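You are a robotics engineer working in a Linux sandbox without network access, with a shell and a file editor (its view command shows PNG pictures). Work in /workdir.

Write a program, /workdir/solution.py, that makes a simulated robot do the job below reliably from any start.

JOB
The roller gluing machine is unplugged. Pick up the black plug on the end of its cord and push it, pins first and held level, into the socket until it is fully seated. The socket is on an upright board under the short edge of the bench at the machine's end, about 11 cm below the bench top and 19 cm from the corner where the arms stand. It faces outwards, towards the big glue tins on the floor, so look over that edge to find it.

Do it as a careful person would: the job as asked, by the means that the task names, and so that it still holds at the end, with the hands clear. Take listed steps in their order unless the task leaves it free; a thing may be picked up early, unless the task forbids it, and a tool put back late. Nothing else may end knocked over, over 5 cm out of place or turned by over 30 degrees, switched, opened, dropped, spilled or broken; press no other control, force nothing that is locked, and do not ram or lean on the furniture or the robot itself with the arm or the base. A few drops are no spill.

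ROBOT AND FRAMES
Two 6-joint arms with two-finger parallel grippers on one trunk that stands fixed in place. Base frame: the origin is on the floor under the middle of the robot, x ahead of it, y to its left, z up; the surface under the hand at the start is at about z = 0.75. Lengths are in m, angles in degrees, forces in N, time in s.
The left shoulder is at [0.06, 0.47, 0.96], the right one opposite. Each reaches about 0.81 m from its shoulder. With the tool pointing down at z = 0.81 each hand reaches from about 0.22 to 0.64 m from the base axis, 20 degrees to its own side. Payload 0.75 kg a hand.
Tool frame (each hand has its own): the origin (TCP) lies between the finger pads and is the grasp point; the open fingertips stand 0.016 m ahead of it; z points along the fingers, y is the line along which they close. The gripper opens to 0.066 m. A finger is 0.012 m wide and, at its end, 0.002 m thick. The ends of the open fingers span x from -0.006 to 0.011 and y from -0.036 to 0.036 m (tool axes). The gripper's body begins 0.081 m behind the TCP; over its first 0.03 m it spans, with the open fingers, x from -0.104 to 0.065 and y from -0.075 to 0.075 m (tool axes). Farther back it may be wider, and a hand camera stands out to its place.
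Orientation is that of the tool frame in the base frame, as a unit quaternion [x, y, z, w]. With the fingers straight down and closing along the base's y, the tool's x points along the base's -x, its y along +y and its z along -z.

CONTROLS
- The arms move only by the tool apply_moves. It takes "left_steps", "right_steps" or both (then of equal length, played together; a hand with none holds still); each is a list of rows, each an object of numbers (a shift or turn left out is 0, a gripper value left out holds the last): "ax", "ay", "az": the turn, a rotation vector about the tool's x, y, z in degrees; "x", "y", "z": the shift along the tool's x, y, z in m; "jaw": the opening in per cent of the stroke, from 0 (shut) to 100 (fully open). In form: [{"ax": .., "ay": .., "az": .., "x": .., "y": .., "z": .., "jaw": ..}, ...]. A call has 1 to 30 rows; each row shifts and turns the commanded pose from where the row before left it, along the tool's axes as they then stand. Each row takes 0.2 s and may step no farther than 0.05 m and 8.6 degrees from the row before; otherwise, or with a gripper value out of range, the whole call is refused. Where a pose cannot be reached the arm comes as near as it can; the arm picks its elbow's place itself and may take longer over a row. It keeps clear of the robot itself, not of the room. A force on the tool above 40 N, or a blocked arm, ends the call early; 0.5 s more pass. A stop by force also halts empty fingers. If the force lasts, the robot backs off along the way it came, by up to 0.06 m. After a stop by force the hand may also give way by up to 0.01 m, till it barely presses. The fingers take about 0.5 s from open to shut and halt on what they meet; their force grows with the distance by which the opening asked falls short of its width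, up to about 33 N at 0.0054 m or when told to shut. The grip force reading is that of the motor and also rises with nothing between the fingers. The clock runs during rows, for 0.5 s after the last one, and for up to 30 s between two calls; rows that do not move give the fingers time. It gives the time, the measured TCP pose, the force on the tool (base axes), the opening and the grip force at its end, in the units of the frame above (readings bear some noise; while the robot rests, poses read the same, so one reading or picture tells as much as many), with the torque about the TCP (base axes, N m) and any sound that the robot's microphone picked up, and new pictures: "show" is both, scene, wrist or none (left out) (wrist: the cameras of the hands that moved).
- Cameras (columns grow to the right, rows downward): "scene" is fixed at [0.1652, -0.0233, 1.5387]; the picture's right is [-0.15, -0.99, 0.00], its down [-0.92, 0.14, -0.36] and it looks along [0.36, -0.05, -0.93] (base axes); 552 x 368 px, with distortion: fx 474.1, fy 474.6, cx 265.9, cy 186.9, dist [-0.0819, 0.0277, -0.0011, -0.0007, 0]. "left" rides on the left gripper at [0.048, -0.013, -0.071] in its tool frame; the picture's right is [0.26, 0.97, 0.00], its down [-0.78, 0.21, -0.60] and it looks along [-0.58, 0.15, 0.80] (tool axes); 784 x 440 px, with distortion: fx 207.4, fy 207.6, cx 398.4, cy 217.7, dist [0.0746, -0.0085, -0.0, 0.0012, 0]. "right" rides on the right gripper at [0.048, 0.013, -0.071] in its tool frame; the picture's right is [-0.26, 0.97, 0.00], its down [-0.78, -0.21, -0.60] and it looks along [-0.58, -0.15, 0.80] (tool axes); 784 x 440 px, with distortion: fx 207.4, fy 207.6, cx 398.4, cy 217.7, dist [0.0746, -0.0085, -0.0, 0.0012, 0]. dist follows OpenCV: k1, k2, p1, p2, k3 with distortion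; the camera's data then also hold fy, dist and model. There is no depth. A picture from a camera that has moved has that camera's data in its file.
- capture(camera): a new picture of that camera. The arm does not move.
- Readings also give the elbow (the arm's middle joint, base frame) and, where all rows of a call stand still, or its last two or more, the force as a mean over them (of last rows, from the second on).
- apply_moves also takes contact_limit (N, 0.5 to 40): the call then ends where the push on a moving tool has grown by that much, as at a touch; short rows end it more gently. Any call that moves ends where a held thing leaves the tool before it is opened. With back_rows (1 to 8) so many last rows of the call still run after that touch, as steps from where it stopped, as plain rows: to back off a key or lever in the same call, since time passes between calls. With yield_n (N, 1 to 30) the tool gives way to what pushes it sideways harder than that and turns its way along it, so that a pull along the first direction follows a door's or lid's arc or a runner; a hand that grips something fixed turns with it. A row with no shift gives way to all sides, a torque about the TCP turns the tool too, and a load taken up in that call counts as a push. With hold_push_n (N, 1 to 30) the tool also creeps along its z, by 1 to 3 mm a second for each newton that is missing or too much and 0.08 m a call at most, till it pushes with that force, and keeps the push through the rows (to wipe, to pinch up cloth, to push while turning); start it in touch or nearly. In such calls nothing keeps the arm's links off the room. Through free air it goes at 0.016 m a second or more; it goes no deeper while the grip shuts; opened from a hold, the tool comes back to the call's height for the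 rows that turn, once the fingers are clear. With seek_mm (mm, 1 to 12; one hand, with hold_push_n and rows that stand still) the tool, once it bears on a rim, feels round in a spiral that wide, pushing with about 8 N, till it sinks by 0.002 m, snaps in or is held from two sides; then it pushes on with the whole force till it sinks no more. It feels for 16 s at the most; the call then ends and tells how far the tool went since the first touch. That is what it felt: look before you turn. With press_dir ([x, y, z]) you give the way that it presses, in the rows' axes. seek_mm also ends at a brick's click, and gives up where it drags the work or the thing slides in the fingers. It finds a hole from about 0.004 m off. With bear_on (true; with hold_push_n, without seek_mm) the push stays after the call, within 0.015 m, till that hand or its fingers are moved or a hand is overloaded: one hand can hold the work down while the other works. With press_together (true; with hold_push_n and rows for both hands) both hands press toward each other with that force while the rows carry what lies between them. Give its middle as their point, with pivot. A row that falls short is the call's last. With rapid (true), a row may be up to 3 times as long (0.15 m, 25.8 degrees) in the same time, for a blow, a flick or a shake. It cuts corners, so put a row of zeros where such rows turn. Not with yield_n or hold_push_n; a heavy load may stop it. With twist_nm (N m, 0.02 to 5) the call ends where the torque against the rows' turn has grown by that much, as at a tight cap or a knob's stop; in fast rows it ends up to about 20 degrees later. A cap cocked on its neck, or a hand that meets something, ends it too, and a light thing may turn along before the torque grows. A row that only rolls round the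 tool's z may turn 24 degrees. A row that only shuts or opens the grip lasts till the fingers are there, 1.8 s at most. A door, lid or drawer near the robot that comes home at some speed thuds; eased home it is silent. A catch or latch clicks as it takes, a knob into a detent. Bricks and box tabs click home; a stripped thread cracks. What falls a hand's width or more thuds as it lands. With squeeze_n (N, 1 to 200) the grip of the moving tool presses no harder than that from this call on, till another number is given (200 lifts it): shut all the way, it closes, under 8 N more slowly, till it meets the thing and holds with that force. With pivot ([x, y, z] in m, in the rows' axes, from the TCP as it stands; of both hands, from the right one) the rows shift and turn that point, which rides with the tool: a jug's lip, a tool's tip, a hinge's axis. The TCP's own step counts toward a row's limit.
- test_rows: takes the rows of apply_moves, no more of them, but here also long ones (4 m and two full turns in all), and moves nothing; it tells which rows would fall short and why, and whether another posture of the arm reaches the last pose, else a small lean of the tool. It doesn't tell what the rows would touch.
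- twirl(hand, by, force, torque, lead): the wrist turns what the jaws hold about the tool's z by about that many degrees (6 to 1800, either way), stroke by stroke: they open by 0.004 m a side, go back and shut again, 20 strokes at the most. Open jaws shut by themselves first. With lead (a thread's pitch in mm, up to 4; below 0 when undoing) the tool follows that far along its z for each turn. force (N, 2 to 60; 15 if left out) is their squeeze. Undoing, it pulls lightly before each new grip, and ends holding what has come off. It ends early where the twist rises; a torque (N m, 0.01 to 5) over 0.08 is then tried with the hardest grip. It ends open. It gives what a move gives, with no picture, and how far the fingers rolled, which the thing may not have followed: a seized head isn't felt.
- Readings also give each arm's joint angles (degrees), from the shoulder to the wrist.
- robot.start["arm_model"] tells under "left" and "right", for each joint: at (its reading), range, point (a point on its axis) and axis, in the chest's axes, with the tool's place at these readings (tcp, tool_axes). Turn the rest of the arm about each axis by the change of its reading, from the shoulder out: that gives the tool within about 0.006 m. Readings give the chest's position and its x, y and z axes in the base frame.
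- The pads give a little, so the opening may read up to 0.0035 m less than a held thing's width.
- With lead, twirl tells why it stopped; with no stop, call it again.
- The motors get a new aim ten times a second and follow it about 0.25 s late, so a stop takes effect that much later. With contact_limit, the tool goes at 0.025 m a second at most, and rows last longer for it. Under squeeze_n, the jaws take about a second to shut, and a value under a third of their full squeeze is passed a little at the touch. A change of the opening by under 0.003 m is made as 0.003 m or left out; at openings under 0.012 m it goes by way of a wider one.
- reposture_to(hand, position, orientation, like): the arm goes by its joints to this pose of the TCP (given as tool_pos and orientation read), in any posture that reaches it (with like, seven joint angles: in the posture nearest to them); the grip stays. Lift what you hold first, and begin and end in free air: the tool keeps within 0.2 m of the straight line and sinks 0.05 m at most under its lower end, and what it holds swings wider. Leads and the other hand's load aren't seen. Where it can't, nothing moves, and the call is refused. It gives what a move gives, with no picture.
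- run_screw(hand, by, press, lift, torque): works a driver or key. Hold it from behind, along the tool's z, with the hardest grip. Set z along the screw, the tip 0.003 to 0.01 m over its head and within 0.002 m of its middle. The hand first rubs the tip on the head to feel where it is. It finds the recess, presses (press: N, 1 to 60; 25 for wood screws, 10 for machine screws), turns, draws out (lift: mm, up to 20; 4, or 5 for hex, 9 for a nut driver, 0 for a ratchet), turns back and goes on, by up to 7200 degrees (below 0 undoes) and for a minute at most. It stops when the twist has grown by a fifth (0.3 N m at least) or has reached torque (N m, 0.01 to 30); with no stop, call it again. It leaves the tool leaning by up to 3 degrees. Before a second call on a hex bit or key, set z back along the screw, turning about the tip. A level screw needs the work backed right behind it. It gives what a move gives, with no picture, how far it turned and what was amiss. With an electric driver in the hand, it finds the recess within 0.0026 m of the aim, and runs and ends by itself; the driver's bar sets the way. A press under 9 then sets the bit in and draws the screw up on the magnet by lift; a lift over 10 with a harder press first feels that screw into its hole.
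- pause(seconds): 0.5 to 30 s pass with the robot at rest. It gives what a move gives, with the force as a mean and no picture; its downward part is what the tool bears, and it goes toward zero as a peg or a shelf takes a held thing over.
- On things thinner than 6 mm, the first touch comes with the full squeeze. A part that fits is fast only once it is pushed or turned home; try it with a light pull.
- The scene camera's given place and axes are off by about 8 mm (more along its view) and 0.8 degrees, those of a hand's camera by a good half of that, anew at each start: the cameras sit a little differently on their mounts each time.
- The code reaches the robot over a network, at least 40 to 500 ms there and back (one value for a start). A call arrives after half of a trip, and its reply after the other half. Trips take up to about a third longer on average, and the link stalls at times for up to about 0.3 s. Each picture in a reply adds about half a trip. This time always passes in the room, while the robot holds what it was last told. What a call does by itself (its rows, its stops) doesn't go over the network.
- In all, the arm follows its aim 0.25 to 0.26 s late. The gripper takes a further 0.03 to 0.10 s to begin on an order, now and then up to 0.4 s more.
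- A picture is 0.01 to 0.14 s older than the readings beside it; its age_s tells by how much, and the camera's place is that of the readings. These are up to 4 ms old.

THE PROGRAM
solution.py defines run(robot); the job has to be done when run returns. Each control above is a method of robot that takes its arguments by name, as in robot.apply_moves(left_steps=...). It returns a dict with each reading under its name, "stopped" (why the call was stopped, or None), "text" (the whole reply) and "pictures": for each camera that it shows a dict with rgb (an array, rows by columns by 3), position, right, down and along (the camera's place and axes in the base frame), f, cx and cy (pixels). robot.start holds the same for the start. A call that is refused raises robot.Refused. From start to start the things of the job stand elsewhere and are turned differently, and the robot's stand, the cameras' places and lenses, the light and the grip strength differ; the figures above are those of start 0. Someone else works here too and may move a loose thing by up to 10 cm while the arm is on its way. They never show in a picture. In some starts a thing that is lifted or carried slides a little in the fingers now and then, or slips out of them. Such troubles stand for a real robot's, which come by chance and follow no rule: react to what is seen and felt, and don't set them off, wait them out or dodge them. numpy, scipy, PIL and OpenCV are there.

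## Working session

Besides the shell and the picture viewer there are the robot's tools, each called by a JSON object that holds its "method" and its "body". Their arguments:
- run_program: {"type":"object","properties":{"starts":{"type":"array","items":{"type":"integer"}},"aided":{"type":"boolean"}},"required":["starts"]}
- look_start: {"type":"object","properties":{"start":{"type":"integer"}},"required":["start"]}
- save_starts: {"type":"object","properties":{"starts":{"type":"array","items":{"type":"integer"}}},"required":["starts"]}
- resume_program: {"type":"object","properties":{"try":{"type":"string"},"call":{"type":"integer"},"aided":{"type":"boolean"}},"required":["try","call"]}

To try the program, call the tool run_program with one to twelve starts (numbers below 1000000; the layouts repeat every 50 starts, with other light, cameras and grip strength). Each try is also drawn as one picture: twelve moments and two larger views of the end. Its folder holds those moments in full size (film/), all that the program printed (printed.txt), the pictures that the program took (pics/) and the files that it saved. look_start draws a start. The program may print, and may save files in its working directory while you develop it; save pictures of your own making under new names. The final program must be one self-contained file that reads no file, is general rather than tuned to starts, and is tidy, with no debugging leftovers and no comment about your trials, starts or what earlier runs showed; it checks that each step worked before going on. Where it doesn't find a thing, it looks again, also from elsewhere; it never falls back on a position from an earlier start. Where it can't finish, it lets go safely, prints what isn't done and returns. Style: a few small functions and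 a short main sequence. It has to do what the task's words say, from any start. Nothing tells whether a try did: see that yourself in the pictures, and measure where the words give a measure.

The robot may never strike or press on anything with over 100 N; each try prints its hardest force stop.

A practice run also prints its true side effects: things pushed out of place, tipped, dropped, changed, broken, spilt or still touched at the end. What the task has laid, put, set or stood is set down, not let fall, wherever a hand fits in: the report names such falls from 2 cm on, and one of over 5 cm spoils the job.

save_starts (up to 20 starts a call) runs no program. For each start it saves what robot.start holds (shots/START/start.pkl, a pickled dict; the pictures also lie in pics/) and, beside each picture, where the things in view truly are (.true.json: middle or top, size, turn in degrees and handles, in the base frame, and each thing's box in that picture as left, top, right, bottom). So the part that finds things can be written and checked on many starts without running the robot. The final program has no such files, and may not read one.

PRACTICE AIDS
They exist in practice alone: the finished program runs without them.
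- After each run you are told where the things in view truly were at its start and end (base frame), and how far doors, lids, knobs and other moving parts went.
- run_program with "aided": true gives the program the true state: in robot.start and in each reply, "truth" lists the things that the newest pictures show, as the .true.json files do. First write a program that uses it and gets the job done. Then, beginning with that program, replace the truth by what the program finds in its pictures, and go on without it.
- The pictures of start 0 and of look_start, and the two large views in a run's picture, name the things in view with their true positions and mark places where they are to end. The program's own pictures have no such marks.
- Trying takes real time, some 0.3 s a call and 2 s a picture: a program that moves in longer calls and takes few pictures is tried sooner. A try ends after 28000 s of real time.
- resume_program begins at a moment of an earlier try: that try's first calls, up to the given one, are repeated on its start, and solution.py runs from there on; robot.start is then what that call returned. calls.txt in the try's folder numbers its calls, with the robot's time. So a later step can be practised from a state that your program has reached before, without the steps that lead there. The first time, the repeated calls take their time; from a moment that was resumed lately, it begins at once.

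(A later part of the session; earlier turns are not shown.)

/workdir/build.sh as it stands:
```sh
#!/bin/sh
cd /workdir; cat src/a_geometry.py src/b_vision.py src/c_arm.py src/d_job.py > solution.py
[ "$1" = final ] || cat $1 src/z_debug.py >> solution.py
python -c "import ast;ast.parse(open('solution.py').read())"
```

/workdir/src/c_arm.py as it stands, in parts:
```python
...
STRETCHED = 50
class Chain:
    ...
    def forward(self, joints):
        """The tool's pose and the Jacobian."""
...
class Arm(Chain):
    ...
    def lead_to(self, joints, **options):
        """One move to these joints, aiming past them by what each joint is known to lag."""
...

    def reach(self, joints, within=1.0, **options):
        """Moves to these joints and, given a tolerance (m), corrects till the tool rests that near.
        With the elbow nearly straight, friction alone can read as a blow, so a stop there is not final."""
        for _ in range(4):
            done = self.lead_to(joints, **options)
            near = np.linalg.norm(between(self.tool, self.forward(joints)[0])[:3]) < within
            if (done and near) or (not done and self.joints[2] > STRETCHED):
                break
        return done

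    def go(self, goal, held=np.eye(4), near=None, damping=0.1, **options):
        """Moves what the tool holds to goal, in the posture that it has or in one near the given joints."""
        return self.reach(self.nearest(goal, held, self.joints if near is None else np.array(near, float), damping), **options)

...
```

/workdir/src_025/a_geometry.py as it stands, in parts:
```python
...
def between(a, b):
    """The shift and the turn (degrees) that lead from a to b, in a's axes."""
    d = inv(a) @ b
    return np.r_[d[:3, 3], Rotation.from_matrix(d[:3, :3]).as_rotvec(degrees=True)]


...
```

```bash
cd /workdir && python - <<'EOF'
p='src/c_arm.py'; s=open(p).read()
old=s[s.index('    def reach('):s.index('    def go(')]
s=s.replace(old,'''    def reach(self, joints, within=1.0, **options):
        """Moves to these joints and, given a tolerance (m), corrects till the tool rests that near.
        With the elbow nearly straight, friction alone can read as a blow, so it goes on there while it gains ground."""
        off = np.inf
        for _ in range(5):
            done = self.lead_to(joints, **options)
            before, off = off, np.linalg.norm(between(self.tool, self.forward(joints)[0])[:3])
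            if off < within if done else self.joints[2] > STRETCHED or off > before - 0.001:
                break
        return done

''')
open(p,'w').write(s)
EOF
./build.sh
```

```text
(no output)
```

{"method": "run_program", "body": {"starts": [9,29,27,0], "aided": true}}

```text
start 9: the program ran to its end; ended at 234 s after 176 calls; force stops 0; side effects: none; picture: runs/030_start9/film.png
truly, at the start (base frame, m): roller gluing machine plug middle [0.523, -0.135, 0.771], turned -85.0 degrees; socket middle [0.53, -0.052, 0.64], turned -180.0 degrees; wooden mallet middle [0.795, -0.366, 0.804], turned 151.0 degrees
truly, at the end (base frame, m): roller gluing machine plug middle [0.53, -0.036, 0.64], turned 1.0 degrees; socket middle [0.53, -0.052, 0.64], turned -180.0 degrees; white work tray middle [0.665, -0.435, 0.765], turned 90.0 degrees; wooden mallet middle [0.795, -0.366, 0.804], turned 151.0 degrees; batch card middle [0.652, -0.62, 0.759], turned 99.0 degrees; glued block of batch cards middle [0.648, -0.625, 0.755], turned 92.0 degrees
The plug is not seated: the plug is in the socket but did not click home.

start 29: the program ran to its end; ended at 160 s after 97 calls; force stops 0; side effects: none; picture: runs/030_start29/film.png
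truly, at the start (base frame, m): roller gluing machine plug middle [0.557, -0.243, 0.771], turned 115.0 degrees; socket middle [0.53, -0.052, 0.64], turned -180.0 degrees; wooden mallet middle [0.794, -0.366, 0.804], turned 151.0 degrees; white work tray middle [0.665, -0.435, 0.765], turned 90.0 degrees; tangle of rubber bands middle [0.759, -0.335, 0.769], turned 105.0 degrees; tangle of rubber bands middle [0.737, -0.254, 0.769], turned 105.0 degrees; batch card middle [0.652, -0.62, 0.759], turned 99.0 degrees; glued block of batch cards middle [0.648, -0.625, 0.755], turned 92.0 degrees; tangle of rubber bands middle [0.715, -0.17, 0.769], turned 105.0 degrees
truly, at the end (base frame, m): roller gluing machine plug middle [0.53, -0.038, 0.64], turned 0.0 degrees; socket middle [0.53, -0.052, 0.64], turned -180.0 degrees; tangle of rubber bands middle [0.715, -0.17, 0.769], turned 105.0 degrees; roller gluing machine cord middle [0.752, -0.033, 0.575]; tangle of rubber bands middle [0.773, -0.155, 0.769], turned 105.0 degrees; white work tray middle [0.665, -0.435, 0.765], turned 90.0 degrees; rubber band tin middle [0.766, -0.245, 0.769], turned 105.0 degrees; wooden mallet middle [0.794, -0.366, 0.804], turned 151.0 degrees; batch card middle [0.652, -0.62, 0.759], turned 99.0 degrees; glued block of batch cards middle [0.648, -0.625, 0.755], turned 92.0 degrees
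The plug is seated in the socket.

start 27: the program ran to its end; ended at 134 s after 104 calls; force stops 0; side effects: none; picture: runs/030_start27/film.png
truly, at the start (base frame, m): roller gluing machine plug middle [0.378, -0.165, 0.77], turned 64.0 degrees; socket middle [0.48, -0.052, 0.64], turned -180.0 degrees; wooden mallet middle [0.745, -0.366, 0.804], turned 151.0 degrees; tangle of rubber bands middle [0.665, -0.17, 0.769], turned 105.0 degrees; tangle of rubber bands middle [0.688, -0.253, 0.769], turned 105.0 degrees; white work tray middle [0.615, -0.435, 0.765], turned 90.0 degrees; roller gluing machine cord middle [0.621, -0.05, 0.664]; rubber band tin middle [0.716, -0.244, 0.769], turned 105.0 degrees; tangle of rubber bands middle [0.723, -0.155, 0.769], turned 105.0 degrees; tangle of rubber bands middle [0.709, -0.334, 0.769], turned 105.0 degrees
truly, at the end (base frame, m): roller gluing machine plug middle [0.48, -0.038, 0.64], turned -1.0 degrees; socket middle [0.48, -0.052, 0.64], turned -180.0 degrees; tangle of rubber bands middle [0.665, -0.17, 0.769], turned 105.0 degrees; roller gluing machine cord middle [0.695, -0.057, 0.564]; tangle of rubber bands middle [0.723, -0.155, 0.769], turned 105.0 degrees; white work tray middle [0.615, -0.435, 0.765], turned 90.0 degrees; wooden mallet middle [0.745, -0.366, 0.804], turned 151.0 degrees; batch card middle [0.602, -0.62, 0.759], turned 99.0 degrees; glued block of batch cards middle [0.598, -0.625, 0.755], turned 92.0 degrees; tangle of rubber bands middle [0.688, -0.253, 0.769], turned 105.0 degrees; rubber band tin middle [0.716, -0.244, 0.769], turned 105.0 degrees; tangle of rubber bands middle [0.745, -0.237, 0.769], turned 105.0 degrees
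The plug is seated in the socket.

start 0: the program ran to its end; ended at 353 s after 240 calls; force stops 0; side effects: none; picture: runs/030_start0/film.png
truly, at the start (base frame, m): roller gluing machine plug middle [0.467, -0.085, 0.77], turned -4.0 degrees; socket middle [0.53, -0.002, 0.64], turned -180.0 degrees; wooden mallet middle [0.795, -0.316, 0.804], turned 151.0 degrees
truly, at the end (base frame, m): roller gluing machine plug middle [0.53, 0.012, 0.64], turned 1.0 degrees; socket middle [0.53, -0.002, 0.64], turned -180.0 degrees; roller gluing machine cord middle [0.718, 0.013, 0.6]; tangle of rubber bands middle [0.715, -0.12, 0.769], turned 105.0 degrees; tangle of rubber bands middle [0.773, -0.105, 0.769], turned 105.0 degrees; tangle of rubber bands middle [0.737, -0.203, 0.769], turned 105.0 degrees; batch card middle [0.652, -0.57, 0.759], turned 99.0 degrees; glued block of batch cards middle [0.648, -0.575, 0.755], turned 92.0 degrees; white work tray middle [0.665, -0.385, 0.765], turned 90.0 degrees; rubber band tin middle [0.766, -0.194, 0.769], turned 105.0 degrees; tangle of rubber bands middle [0.795, -0.187, 0.769], turned 105.0 degrees; wooden mallet middle [0.795, -0.316, 0.804], turned 151.0 degrees
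Once more: the pins did not go into the holes.
The plug is seated in the socket.
```

```bash
cd /workdir && f(){ grep '^   tips\|^   held\|^   finger\|TROUBLE\|!!' runs/$1/debug.txt | tr -s ' ' | cut -c1-90; }; echo == 0; f 030_start0 | head -36 | paste - - ; echo ...;  f 030_start0 | tail -26 | paste - -; echo == 27; f 030_start27 | paste - -
```

```text
== 0
 held [-0.6 0.8 -1. 0.5 -1.5 -0.4]	 tips [ -5.1 -25.6 61.9 3.9 -4. 3.1] T60/87
 tips [ 1.1 -15.2 27.2 0.8 -0.6 0.3] T26/90	 tips [-0.2 -3.7 14.2 -0.8 0.1 0.4] T13/91
 tips [-0.1 -3.7 14.4 -1. 0. 0.4] T13/91	 tips [-1.5 0.6 5.7 0.1 0.6 0.1] T5/91
 tips [-0.9 0.6 2.2 0.2 0.6 0.2] T2/91	 tips [ 0.7 0.7 -1.4 0.9 0.1 0.3] T-2/90
 tips [ 1. 0.6 -1.3 2.4 0.8 1.9] T-2/88	 tips [ 1.1 0.4 -1. 4.3 1.2 3.2] T-2/86
 tips [2.8 4.2 4.5 5.5 0.6 3.9] T4/85	 tips [-1.5 -0.6 -0. 5.7 0.9 4. ] T-1/85
 tips [-0. 3.1 3. 5.6 0.9 4.1] T2/84	 tips [ 5.2 -3.7 5.9 1.4 0.1 1.4] T5/89
 tips [-8.9 6.6 4.6 1.9 0.9 2.8] T4/89	 tips [-1.7 0.3 0.3 1.3 0.4 1.9] T0/90
 tips [ 0.3 1.4 -1.3 1.9 0. 2. ] T-1/89	 tips [ 0.6 1.1 -1.4 4.4 0.1 3.4] T-2/87
 tips [-0.2 5. 3.3 3.6 1.7 4.4] T3/86	 tips [-0.9 0.3 0.9 3.2 1.3 4. ] T0/87
 tips [-2.3 1.1 1.9 2.4 1.8 3.9] T1/88	 tips [-1.3 0.8 1. 2.2 1.6 3.4] T1/89
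 tips [ 2.7 -2.4 7.8 -0.1 0.2 0.7] T7/91	 tips [-3.6 3.5 2.8 0.7 -0.3 0.8] T3/90
 tips [ 1.1 0.4 0.8 -0.9 0.9 0.4] T0/91	 tips [2.4 2.8 0.8 0.7 0.5 0.6] T0/88
 tips [-1.8 -0.3 -0.7 2.9 -0.9 1.2] T-1/87	 tips [-0.2 2.1 -0.7 7.4 -0.8 2.6] T-1/82
 tips [-0.3 -0.3 1. 3.1 0.8 2.5] T1/87	 tips [-1.3 0.6 0.5 2. 1.4 2.4] T0/88
 tips [-0.2 -0. -1.9 2.7 1.2 3.1] T-2/87	 tips [-0.1 0.9 1.8 2. 1.9 3.1] T1/88
 tips [-1.6 0.1 -1.1 2.1 1.4 2.4] T-2/88	 tips [ 0.1 0.2 -1.5 4.3 1.9 4.5] T-2/86
 tips [-0.1 1. 2.3 3.8 2.4 4.2] T1/86	 tips [-1.8 -0. -0.9 5. -0.3 3.1] T-1/85
...
 tips [-1.9 -0.9 1.2 3.9 -1.8 1.4] T1/86	 tips [-1.4 1. 0.8 4.8 -2.1 1.4] T0/85
 tips [ 0.3 -1.5 0.6 4.3 -1.5 1. ] T0/86	 tips [-1. 1.1 1.9 5.1 -2.9 1.6] T2/85
 tips [-1.1 2.1 2.1 5.4 -2.7 1.2] T2/85	TROUBLE the pins did not go into the holes
 held [-0.6 -0. -1.4 1.3 -1.8 0.7]	 tips [ -7.9 -26. 59.7 5.2 -5.2 4. ] T58/86
 tips [ 0.7 -14.5 28.6 0.4 -0.8 0.9] T28/91	 tips [-0.1 -1.4 14.2 -0.2 0.3 0.5] T13/91
 tips [-0. -1.4 14.3 -0.3 0.4 0.5] T13/91	 tips [-0. 1.2 7.2 -0.4 -0.4 0.2] T6/91
 tips [-0.6 0.6 2.4 -0.2 -0.5 0.2] T2/91	 tips [ 0. 0.6 -1.7 0. -0.3 0.3] T-2/91
 tips [ 0.1 0.5 -4.6 0. -0.3 0.4] T-5/91	 tips [ 0.2 0.8 -6.6 0.8 0.3 0.6] T-6/91
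 tips [ 0.1 0.5 -7.7 0.1 1.8 0.9] T-8/91	 tips 0.72 [ 1.6 1.2 -8.9 -0.6 -1.1 0.5] T-8/92
 tips 0.68 [ 0.3 0.6 -7.8 -1. 0.3 1.1] T-8/92	 finger [-0.2 1.3 38.2 0.6 -0.1 0.6]
 finger 6 [-2.1 0.7 34.7 0.4 -0.1 0.4]	 finger 12 [-3.4 -0.9 30.2 0.2 0. 0.4]
 finger 17 [-0.7 -1.6 28.4 0. 0. 0. ]	 !! 235 press_home>push>press>drive None snap []
 finger 22 [-0.6 -4.5 23.9 -0. 0.3 -0.3]	 tips 0.69 [ 1.6 0.1 -19. -0.4 -1.9 -0.1] T-19/90
== 27
 held [ 0. -1.8 -2.7 -0.3 -1.9 -1.2]	 tips [ 8.4 -43.9 61.9 2.5 -0.2 1.2] T62/88
 tips [ -1.5 -15. 26.8 1.2 -1. 0.6] T26/90	 tips [-1.2 -4.3 12.4 0.3 -0.2 0.5] T12/91
 tips [-1.1 -4.3 12.4 0.3 -0.4 0.5] T12/91	 tips [ 1.1 0.6 6.8 0.2 -0.3 0.3] T7/91
 tips [ 0.3 0. 5. -0. -1.6 0.4] T4/91	 tips [-1.2 -0.3 1.9 -0.4 0.3 0.1] T0/91
 tips [ 0.8 0.3 0.8 -0.3 0.6 0.2] T-1/90	 tips [1.1 0.9 0.9 0. 1.3 0.8] T-1/89
 tips [ 2. 2. -0.4 3.2 4.6 2. ] T-1/87	 tips [-1.5 0.3 0.4 4.1 3.7 3.2] T0/87
 tips [-1.1 -0.4 -0.3 4.7 1.7 2.9] T0/87	 tips [-0.9 0.1 0.9 4.7 0.2 3. ] T1/87
 tips [ 0. 0.1 1.5 4.5 -0.9 2.4] T1/86	 tips [ 0.3 -0.3 3.2 3.3 -1.8 2.2] T2/86
 tips [ 0.2 1.7 8.7 4.9 -0.3 2.6] T8/86	 tips [-0.3 1.1 6.5 3.6 -0.2 2.8] T6/87
 tips [-0.4 0.4 3. 2.7 0.3 2.6] T2/87	 tips [ 0.5 0.1 1. 2.8 -0. 2.1] T0/87
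 tips [-0. 0.8 -3. 3.4 0. 2.1] T-3/87	 tips [ 0. 0.7 -2.9 3.5 -0.3 2.2] T-3/87
 tips [-0.1 0.6 -3.1 3.2 0.2 2. ] T-3/87	 tips [ 0.1 0.7 -5. 3.4 1.5 1.9] T-5/87
 tips [-0.1 0.6 -4.7 2.8 1.3 1.7] T-5/87	 tips [ 0.1 0.8 -5.8 3.7 3.1 1.8] T-6/86
 tips [ 0.6 0.9 -6.4 4. 2.6 2. ] T-6/86	 tips [ 0.3 0.8 -5.8 2.9 0.6 1.8] T-6/87
 tips [ 0.9 1.1 -7.2 2.7 2.4 1.8] T-7/88	 tips 0.74 [ 0.4 0.5 -7.3 -1.1 0.9 1.5] T-7/92
 tips 0.73 [ 0.3 0.6 -6.5 -1.4 1.2 1.7] T-7/92	 finger [ 0.2 -0.1 39.1 1.3 -0.2 0.9]
 finger 6 [-0.8 -0.7 36.5 1.2 0.2 0.6]	 finger 12 [-3.6 -3. 30.3 0.6 0.6 0.3]
 finger 17 [ 1.8 -7.7 26.2 0.1 0.3 -0.4]	 !! 99 press_home>push>press>drive None snap []
 finger 22 [ 5.8 -8.7 23.6 -0.3 -0.2 -0.6]	 tips 0.73 [ 2. 0.1 -19.8 -0.6 -1.7 -0.1] T-19/90
```

```bash
cd /workdir && f(){ grep '^   tips\|^   held\|^   finger\|TROUBLE\|!!' runs/$1/debug.txt | tr -s ' ' | cut -c1-90; }; echo == 29; f 030_start29 | paste - -; echo == 9; f 030_start9 | head -52 | paste - -
```

```text
== 29
 held [ 3.5 -1. -6.1 -6.3 -6. -6.2]	 tips [ 17.9 -44.3 64.7 3.7 -4.1 1.4] T65/87
 tips [ -1.4 -17.4 28.5 1.4 -1.7 1.2] T28/89	 tips [-2.5 -5.7 14.5 -0.4 -0.5 0.7] T13/90
 tips [-2.4 -5.6 14.2 -0.2 -0.4 0.7] T13/90	 tips [-0.7 0.9 6.8 0.6 -0.2 0.1] T6/90
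 tips [-0. 0.1 3.9 -0.4 0.1 -0. ] T3/91	 tips [-1.7 -0.4 -0.1 -0.2 -0.5 -0. ] T0/91
 tips [-0.3 0.3 -3.4 -0.8 -0.1 -0.4] T-4/91	 tips [ 0.1 0.2 -5.9 0.7 0.8 0.7] T-7/89
 tips [ 0.4 1.4 -9. 4. 3.9 1.5] T-8/88	 tips [-0.3 0.8 -7.8 2.1 2.4 1.4] T-7/89
 tips 0.79 [-0.3 1. -7.1 -0.8 0.4 1.7] T-7/93	 tips 0.78 [-0.4 1. -7.5 -1.1 0.9 1.8] T-7/93
 finger [-1.5 -1.2 38.4 3.6 -3.1 0. ]	 finger 6 [-3.6 -1.8 35.9 3.6 -2.8 -0.1]
 finger 12 [-0.3 -8.6 29.4 2.9 -2.5 -0.8]	 finger 17 [ 0. -9.6 28.3 2.7 -2.5 -0.6]
 tips 0.76 [ -0.4 -0. -14.3 -0.5 0.3 1.1] T-14/90	 tips 0.75 [ -0.4 0.1 -14.2 -0.3 0.4 1.1] T-14/90
 finger [-2.8 -5. 33.1 3.7 -2.8 0.3]	 finger 6 [-3.5 -7.3 28.9 3.2 -2.7 -0.4]
 finger 12 [-2.1 -8.1 28.4 3. -2.6 -0.3]	 finger 17 [ 0.2 -10.6 28. 2.6 -2.9 -0.8]
 finger 22 [ 1.2 -11.7 27.6 2.4 -3.2 -0.9]	 !! 92 press_home>push>press>drive None snap []
 finger 27 [ 2.2 -14.9 24.4 2.1 -3. -1.4]	 tips 0.69 [ 0.1 -0.3 -19.2 -0.7 0.2 0.8] T-19/90
== 9
 held [ 1. 0.2 -2.2 -0.3 -4.5 -1.7]	 tips [-13.1 -51.8 60.1 -0.1 -2.6 2.1] T59/90
 tips [ 0.3 -16.2 30.3 0.4 -0.4 0.2] T30/90	 tips [-2.6 -3.5 15.6 0.1 -0.7 0.1] T15/90
 tips [-2.5 -3.5 15.6 0.1 -0.7 0.2] T15/90	 tips [-0.1 1.7 8.7 -0.1 -1.1 0.2] T8/91
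 tips [-0. 2.3 5.4 -0.3 -0.4 0. ] T5/91	 tips [-1.4 0.4 3.3 -2. -0.8 -0.3] T1/91
 tips [ 2.2 -0. 1.7 -1.2 -1. -1.3] T0/91	 tips [ 0. -1.5 -0.6 0.1 -0.2 -0.5] T-1/91
 tips [-0.3 0.2 -3.9 1.5 0.8 1.1] T-5/89	 tips [-0.6 0.5 -6. 1.5 3.6 1.5] T-7/89
 tips [-0.6 0.3 -6.2 0.7 2.8 1.4] T-7/90	 tips [-0.1 0.7 -7.1 3.2 4.2 1.9] T-7/87
 tips [-0.1 0.7 -7.2 3. 4.2 2.2] T-7/87	 tips [ 0.5 0.6 -6.9 1.4 2. 2. ] T-7/88
 tips [ 0.6 0.6 -7.2 1.6 2.7 1.9] T-8/88	 tips 0.76 [ 0. 0.4 -8.4 -1.3 0.9 1.6] T-8/92
 tips 0.77 [-0.3 0.5 -6.8 -2. 1.2 1.7] T-8/92	 finger [-3.5 -4.7 40.3 4.1 -3.6 -0.4]
 finger 6 [-6.1 -5. 37. 4.2 -3.1 -0.5]	 finger 12 [-7.4 -5.4 34.4 4. -3.2 -0.4]
 finger 17 [-8.4 -7.3 30.5 3.8 -3.1 -0.8]	 finger 22 [-7.8 -7.9 29.9 3.6 -3.1 -0.9]
 finger 27 [-7.6 -8.7 27.7 3.5 -2.8 -0.7]	 finger 32 [ -5.1 -10.5 28.2 3.4 -3.1 -1.1]
 finger 38 [ -3.3 -11.3 29.2 3.1 -3.4 -1.3]	 tips 0.77 [ -0.7 0.2 -13.4 -0.4 -0.1 1.3] T-15/90
 tips 0.75 [ -0.8 0.1 -15.3 -0.3 0.1 1. ] T-15/90	 finger [-4.8 -8.2 35. 4.1 -3.4 -0.8]
 finger 6 [ -7.9 -11.1 27.4 3.8 -2.9 -1.1]	 finger 12 [-6.7 -8.6 26.3 3.6 -3. -1. ]
 finger 17 [-6.5 -6. 26.4 3.7 -3.1 -1. ]	 finger 22 [-5.1 -6.6 26.5 3.3 -3.4 -1.2]
 finger 27 [-5. -6.4 26.6 3.3 -3.4 -1.2]	 finger 32 [-5. -6.4 26.6 3.3 -3.5 -1. ]
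 finger 38 [-7.7 -4.6 25.3 3.7 -2.7 -0.2]	 tips 0.78 [ -0.6 -0.1 -16. -0.5 0. 0.8] T-16/90
 tips 0.75 [ -0.7 -0.1 -15.8 0.1 0. 0.7] T-16/90	 finger [-3.7 -7.8 34.1 4.4 -3.8 -0.7]
 finger 6 [ -6.9 -10.7 26.8 4.2 -3. -1.1]	 finger 12 [-6.3 -8.4 25.7 3.9 -3.2 -0.7]
 finger 17 [-5.8 -8.3 25.9 3.8 -3.3 -0.6]	 finger 22 [-5.4 -8.6 26. 3.9 -3.3 -0.9]
 finger 27 [-5.3 -8.5 26. 3.8 -3.4 -0.8]	 finger 32 [-4. -9.6 25.8 3.6 -3.5 -0.9]
 finger 38 [ -2.7 -10.5 25.7 3.6 -3.5 -1.2]	 tips 0.78 [ -0.6 -0.1 -15.6 -0.4 -0. 0.8] T-16/90
 tips 0.73 [ -0.6 0.1 -16.4 -0.2 0.3 0.9] T-16/90	 finger [-6.2 -7.2 35. 3.8 -3.7 -0.6]
 finger 6 [ -9.7 -10. 26.9 3.7 -2.7 -1.1]	 finger 12 [-9.1 -9.6 25.6 3.5 -2.8 -1.1]
```

```bash
cd /workdir && wc -l src/*.py && cat src/a_geometry.py src/c_arm.py
```

```text
  102 src/a_geometry.py
  166 src/b_vision.py
  178 src/c_arm.py
  325 src/d_job.py
   51 src/z_debug.py
  822 total
import itertools

import cv2
import numpy as np
from scipy.optimize import least_squares
from scipy.spatial.transform import Rotation

MM = 0.001


# ---------------------------------------------------------------- poses (4 x 4 matrices)

def pose(axes=np.eye(3), origin=(0, 0, 0)):
    return np.vstack([np.column_stack([axes, origin]), [0, 0, 0, 1]])


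def shift(x=0, y=0, z=0):
    return pose(origin=(x, y, z))


def turn(x=0, y=0, z=0):
    return pose(Rotation.from_rotvec((x, y, z), degrees=True).as_matrix())


def aim(z, x):
    """The turn whose z axis is z and whose x axis is nearest to x."""
    z, y = unit(z), unit(np.cross(z, x))
    return pose(np.column_stack([np.cross(y, z), y, z]))


def unit(v):
    return np.asarray(v) / (np.linalg.norm(v, axis=-1, keepdims=True) + 1e-12)


def inv(a):
    return np.linalg.inv(a)


def carry(a, points):
    return np.asarray(points) @ a[:3, :3].T + a[:3, 3]


def between(a, b):
    """The shift and the turn (degrees) that lead from a to b, in a's axes."""
    d = inv(a) @ b
    return np.r_[d[:3, 3], Rotation.from_matrix(d[:3, :3]).as_rotvec(degrees=True)]


def moved(a, by):
    return a @ shift(*by[:3]) @ turn(*by[3:])


def heading(a):
    return np.degrees(np.arctan2(a[1, 0], a[0, 0]))


# ---------------------------------------------------------------- shapes (convex parts, as points)

def rounded(corners, radius):
    k = np.arange(150) + 0.5
    z, angle = 1 - k / 75, 2.39996 * k
    ball = np.column_stack([np.sqrt(1 - z * z) * np.cos(angle), np.sqrt(1 - z * z) * np.sin(angle), z])
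    return (np.array(corners, float)[:, None] + radius * ball).reshape(-1, 3) * MM


def block(x, y, z, radius):
    return rounded(list(itertools.product(*[(a + radius, b - radius) for a, b in (x, y, z)])), radius)


def ring(centre, radius, axis):
    angle = np.linspace(0, 2 * np.pi, 24, endpoint=False)
    circle = radius * np.column_stack([np.cos(angle), np.sin(angle), 0 * angle])
    return (np.roll(circle, axis + 1, 1) + centre) * MM


def fingers(width, front, back):
    """The two wedges of a gripper between two depths (mm) along the tool's z."""
    tip, root = np.array([-2.2, 7.9, 0.35, 2.0]), np.array([-17.7, 17.6, 4.35, 20.4])
    cuts = [(tip + (root - tip) * (16 - z) / 46, z) for z in (front, back)]
    return [np.array([(x, side * (width / 2 / MM + y), z) for cut, z in cuts for x in cut[:2] for y in cut[2:]]) * MM
            for side in (1, -1)]


def finger_shape(width, back):
    """The fingers' outline from their tips to a depth (mm) along the tool's z."""
    return [(part, 1) for part in fingers(width, 16, back)] + [(part, None) for part in fingers(width, back + 1, -60)]


# A shape lists its parts with a weight for their outlines: above 0 for a dark part, below 0 for a bright one,
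# None for a part that only hides others.
# The plug's origin is the middle of its body, its pins point along -z and its cord along -y.
# The socket's origin is the middle of its face, and its z points out of the face.
BODY = block((-18, 18), (-20, 20), (-12, 12), 6)
BOOT = np.vstack([ring((0, y, 0), 5.5, 1) for y in (-18, -35.5)])
PINS = [rounded([(x, 0, -12), (x, 0, -28.7)], 2.3) for x in (-9.5, 9.5)]
PLUG = [(BODY, 1), (BOOT, 1)]
SOCKET = [(block((-42, 42), (-42, 42), (-9.5, 0), 3), -0.5)] + [(ring((x, 0, 0.4), 2.65, 2), 3) for x in (-9.5, 9.5)]
PIN_TIPS = shift(z=-0.031)
HAND = block((-110, 75), (-85, 85), (-230, 20), 5)
HAND_CORNERS = np.array([(x, side * y, z) for side in (1, -1) for x, y, z in
                         ((22, 75, -81), (-22, 75, -81), (65, 25, -67), (-104, 25, -95))]) * MM
BENCH = 0.75


# ---------------------------------------------------------------- moving

STIFFNESS = np.array([2.8, 3.2, 4.0, 1.5, 2.0, 1.0])    # N m for each degree that a joint is off its aim
SAG = np.array([0.1, 0.9, -0.15, 0, 0.25, 0])           # degrees by which a joint rests beyond its aim
FRICTION = np.array([0.25, 1.35, 0.35, 0, 0.4, 0])      # degrees of aim that pass before a bending joint follows
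JOINTS = [0, 1, 3, 4, 5, 6]
STRETCHED = 50


class Chain:
    """The kinematics of one arm."""

    def __init__(self, start, side):
        model = start["arm_model"][side]
        chest = pose(np.transpose(start["chest axes"]), start["chest position"])
        self.zero = np.array(model["at"])[JOINTS]
        self.low, self.high = np.array(model["range"])[JOINTS].T
        self.axes = unit(np.array(model["axis"])[JOINTS] @ chest[:3, :3].T)
        self.points = carry(chest, model["point"])[JOINTS]
        self.end = chest @ pose(Rotation.from_matrix(np.transpose(model["tool_axes"])).as_matrix(), model["tcp"])

    def forward(self, joints):
        """The tool's pose and the Jacobian."""
        link, axes, points = np.eye(4), [], []
        spins = Rotation.from_rotvec(self.axes * (joints - self.zero)[:, None], degrees=True).as_matrix()
        for axis, point, spin in zip(self.axes, self.points, spins):
            axes.append(link[:3, :3] @ axis)
            points.append(carry(link, point))
            link = link @ pose(spin, point - spin @ point)
        tool = link @ self.end
        return tool, np.vstack([np.cross(axes, tool[:3, 3] - points).T, np.transpose(axes)])

    def solve(self, goal, joints):
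        """The joints near the given ones that put the tool at goal, or None."""
        for _ in range(60):
            tool, jac = self.forward(joints)
            miss = np.r_[goal[:3, 3] - tool[:3, 3], Rotation.from_matrix(goal[:3, :3] @ tool[:3, :3].T).as_rotvec()]
            if np.abs(miss).max() < 1e-5:
                return joints
            step = np.degrees(np.linalg.solve(jac.T @ jac + 1e-5 * np.eye(6), jac.T @ miss))
            joints = joints + step * min(1, 20 / np.abs(step).max())
            joints[2] = max(joints[2], 3)
        return None

    def nearest(self, goal, held, joints, damping=0.1):
        """The joints near the given ones that bring what the tool holds nearest to goal, its place before its turn."""
        def misses(trial):
            miss = between(goal, self.forward(trial)[0] @ held)
            return np.r_[3 * miss[:3] / MM, miss[3:], damping * (trial - joints)]

        low, high = self.low + 0.4, np.clip(joints, self.high - 0.4, self.high) + 1e-6
        return least_squares(misses, np.clip(joints, low, high), bounds=(low, high), xtol=1e-6).x

    def postures(self, goal):
        """All elbow-up postures for goal within the joints' ranges."""
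        heading = np.degrees(np.arctan2(*(goal[:3, 3] - self.points[0])[1::-1]))
        here = np.degrees(np.arctan2(*(self.end[:3, 3] - self.points[0])[1::-1]))
        first = self.solve(goal, np.array([self.zero[0] + self.axes[0, 2] * (heading - here), 40, 70, 0, 50, 0]))
        if first is None:
            return []
        both = [first, first * (1, 1, 1, 1, -1, 1) + (0, 0, 0, 180, 0, 180)]
        both = [(joints + 180) % 360 - 180 for joints in both]
        return [joints for joints in both if np.all((self.low < joints) & (joints < self.high))]


class Trouble(Exception):
    """A step did not work."""


def insist(worked, otherwise):
    if not worked:
        raise Trouble(otherwise)


class Arm(Chain):
    """One arm: moves planned in its joints, with their friction allowed for, and its hand's camera."""

    def __init__(self, robot, side):
        super().__init__(robot.start, side)
        self.robot, self.side = robot, side
        self.lead = np.array([FRICTION, -FRICTION]) - SAG
        self.mount, self.mount_score = None, 0
        self.held, self.taken_at = None, None
        self.note(robot.start)
        self.sent = self.joints

    def note(self, reply):
        self.reply = reply
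        self.tool = pose(Rotation.from_quat(reply[self.side + "_orientation"]).as_matrix(), reply[self.side + "_tool_pos"])
        self.width = reply[self.side + "_width"]
        angles = np.array(reply[self.side + "_joint angles"], float)[JOINTS]
        joints = self.solve(self.tool, angles)
        self.joints = angles if joints is None else joints

    def drive(self, aims, jaw=None, rest=0, stride=0.04, **options):
        """Leads the joints' aims straight to new ones; tells whether the move ran to its end."""
        aims = np.clip(aims, self.low + 0.05, self.high - 0.05)
        for count in itertools.count(1):
            path = [self.forward(joints)[0] for joints in np.linspace(self.sent, aims, count + 1)]
            steps = np.array([between(a, b) for a, b in zip(path, path[1:])])
            if np.all(np.linalg.norm(steps.reshape(-1, 2, 3), axis=2) < (stride, 7.5)):
                break
        rows = [dict(zip(("x", "y", "z", "ax", "ay", "az"), map(float, step))) for step in steps] + [{}] * rest
        if jaw is not None:
            rows[0]["jaw"] = jaw
        for part in np.array_split(rows, (len(rows) + 29) // 30):
            self.note(self.robot.apply_moves(**{self.side + "_steps": list(part)}, **options))
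            if self.reply["stopped"] or "out of reach" in self.reply["text"]:
                self.sent = self.joints
                return False
        self.sent = aims
        return True

    def lead_to(self, joints, **options):
        """One move to these joints, aiming past them by what each joint is known to lag."""
        before, miss = self.joints, joints - self.joints
        there = np.abs(miss) < np.minimum(FRICTION, 0.08)
        done = self.drive(np.where(there, self.sent, joints + np.where(miss > 0, *self.lead)), **options)
        lag = np.clip(self.sent - self.joints, -2 * FRICTION - SAG, 2 * FRICTION - SAG)
        for lead, way in zip(self.lead, (1, -1)) if done else ():
            learnt = np.where(way * (self.joints - before) > 0.1, (lead + lag) / 2, way * np.maximum(way * lead, way * lag))
            lead[:] = np.where(way * miss > 0.08, learnt, lead)
        return done

    def reach(self, joints, within=1.0, **options):
        """Moves to these joints and, given a tolerance (m), corrects till the tool rests that near.
        With the elbow nearly straight, friction alone can read as a blow, so it goes on there while it gains ground."""
        off = np.inf
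        for _ in range(5):
            done = self.lead_to(joints, **options)
            before, off = off, np.linalg.norm(between(self.tool, self.forward(joints)[0])[:3])
            if off < within if done else self.joints[2] > STRETCHED or off > before - 0.001:
                break
        return done

    def go(self, goal, held=np.eye(4), near=None, damping=0.1, **options):
        """Moves what the tool holds to goal, in the posture that it has or in one near the given joints."""
        return self.reach(self.nearest(goal, held, self.joints if near is None else np.array(near, float), damping), **options)

    def press(self, goal, held, force):
        """Aims the joints so that what the tool holds, held up short of goal, pushes with the force (N, base axes)."""
        joints = self.nearest(goal, held, self.joints, 0.5)
        tool, jac = self.forward(joints)
        torques = jac.T @ np.r_[force, np.cross(tool[:3, :3] @ held[:3, 3], force)]
        onward = self.nearest(shift(*0.005 * unit(force)) @ goal, held, joints, 0.5) - joints
        return self.drive(joints + np.where(onward > -0.02, *self.lead) + torques / STIFFNESS, rest=2)

    def relax(self):
        return self.drive(self.joints - SAG, rest=1)

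    def grip(self, jaw):
        self.drive(self.sent, jaw=jaw, rest=2)
        self.held = None

    def take(self, held, narrowest, widest):
        """Shuts the fingers on a thing at this pose in the tool's frame; tells whether they met it."""
        self.grip(0)
        if narrowest < self.width < widest:
            self.held, self.taken_at = held, self.joints
        return self.holds()

    def holds(self):
        return self.held is not None and self.width > 0.006

    def look(self, calibrate=False):
        """A picture from the hand. The open fingertips in it can show how the camera really sits on the hand."""
        self.drive(self.sent, show="wrist")
        view = View(self.reply["pictures"][self.side])
        if calibrate:
            score, seen = view.find(finger_shape(self.width, -20), self.tool, 0.016, (0.3, 0.3, 0.3))
            if score > self.mount_score:
                self.mount, self.mount_score = inv(seen) @ view.place, score
        if self.mount is not None:
            view.place = self.tool @ self.mount
        view.hidden = view.cover([carry(self.tool, part) for part in fingers(self.width, 16, -60)], 3)
        return view
```

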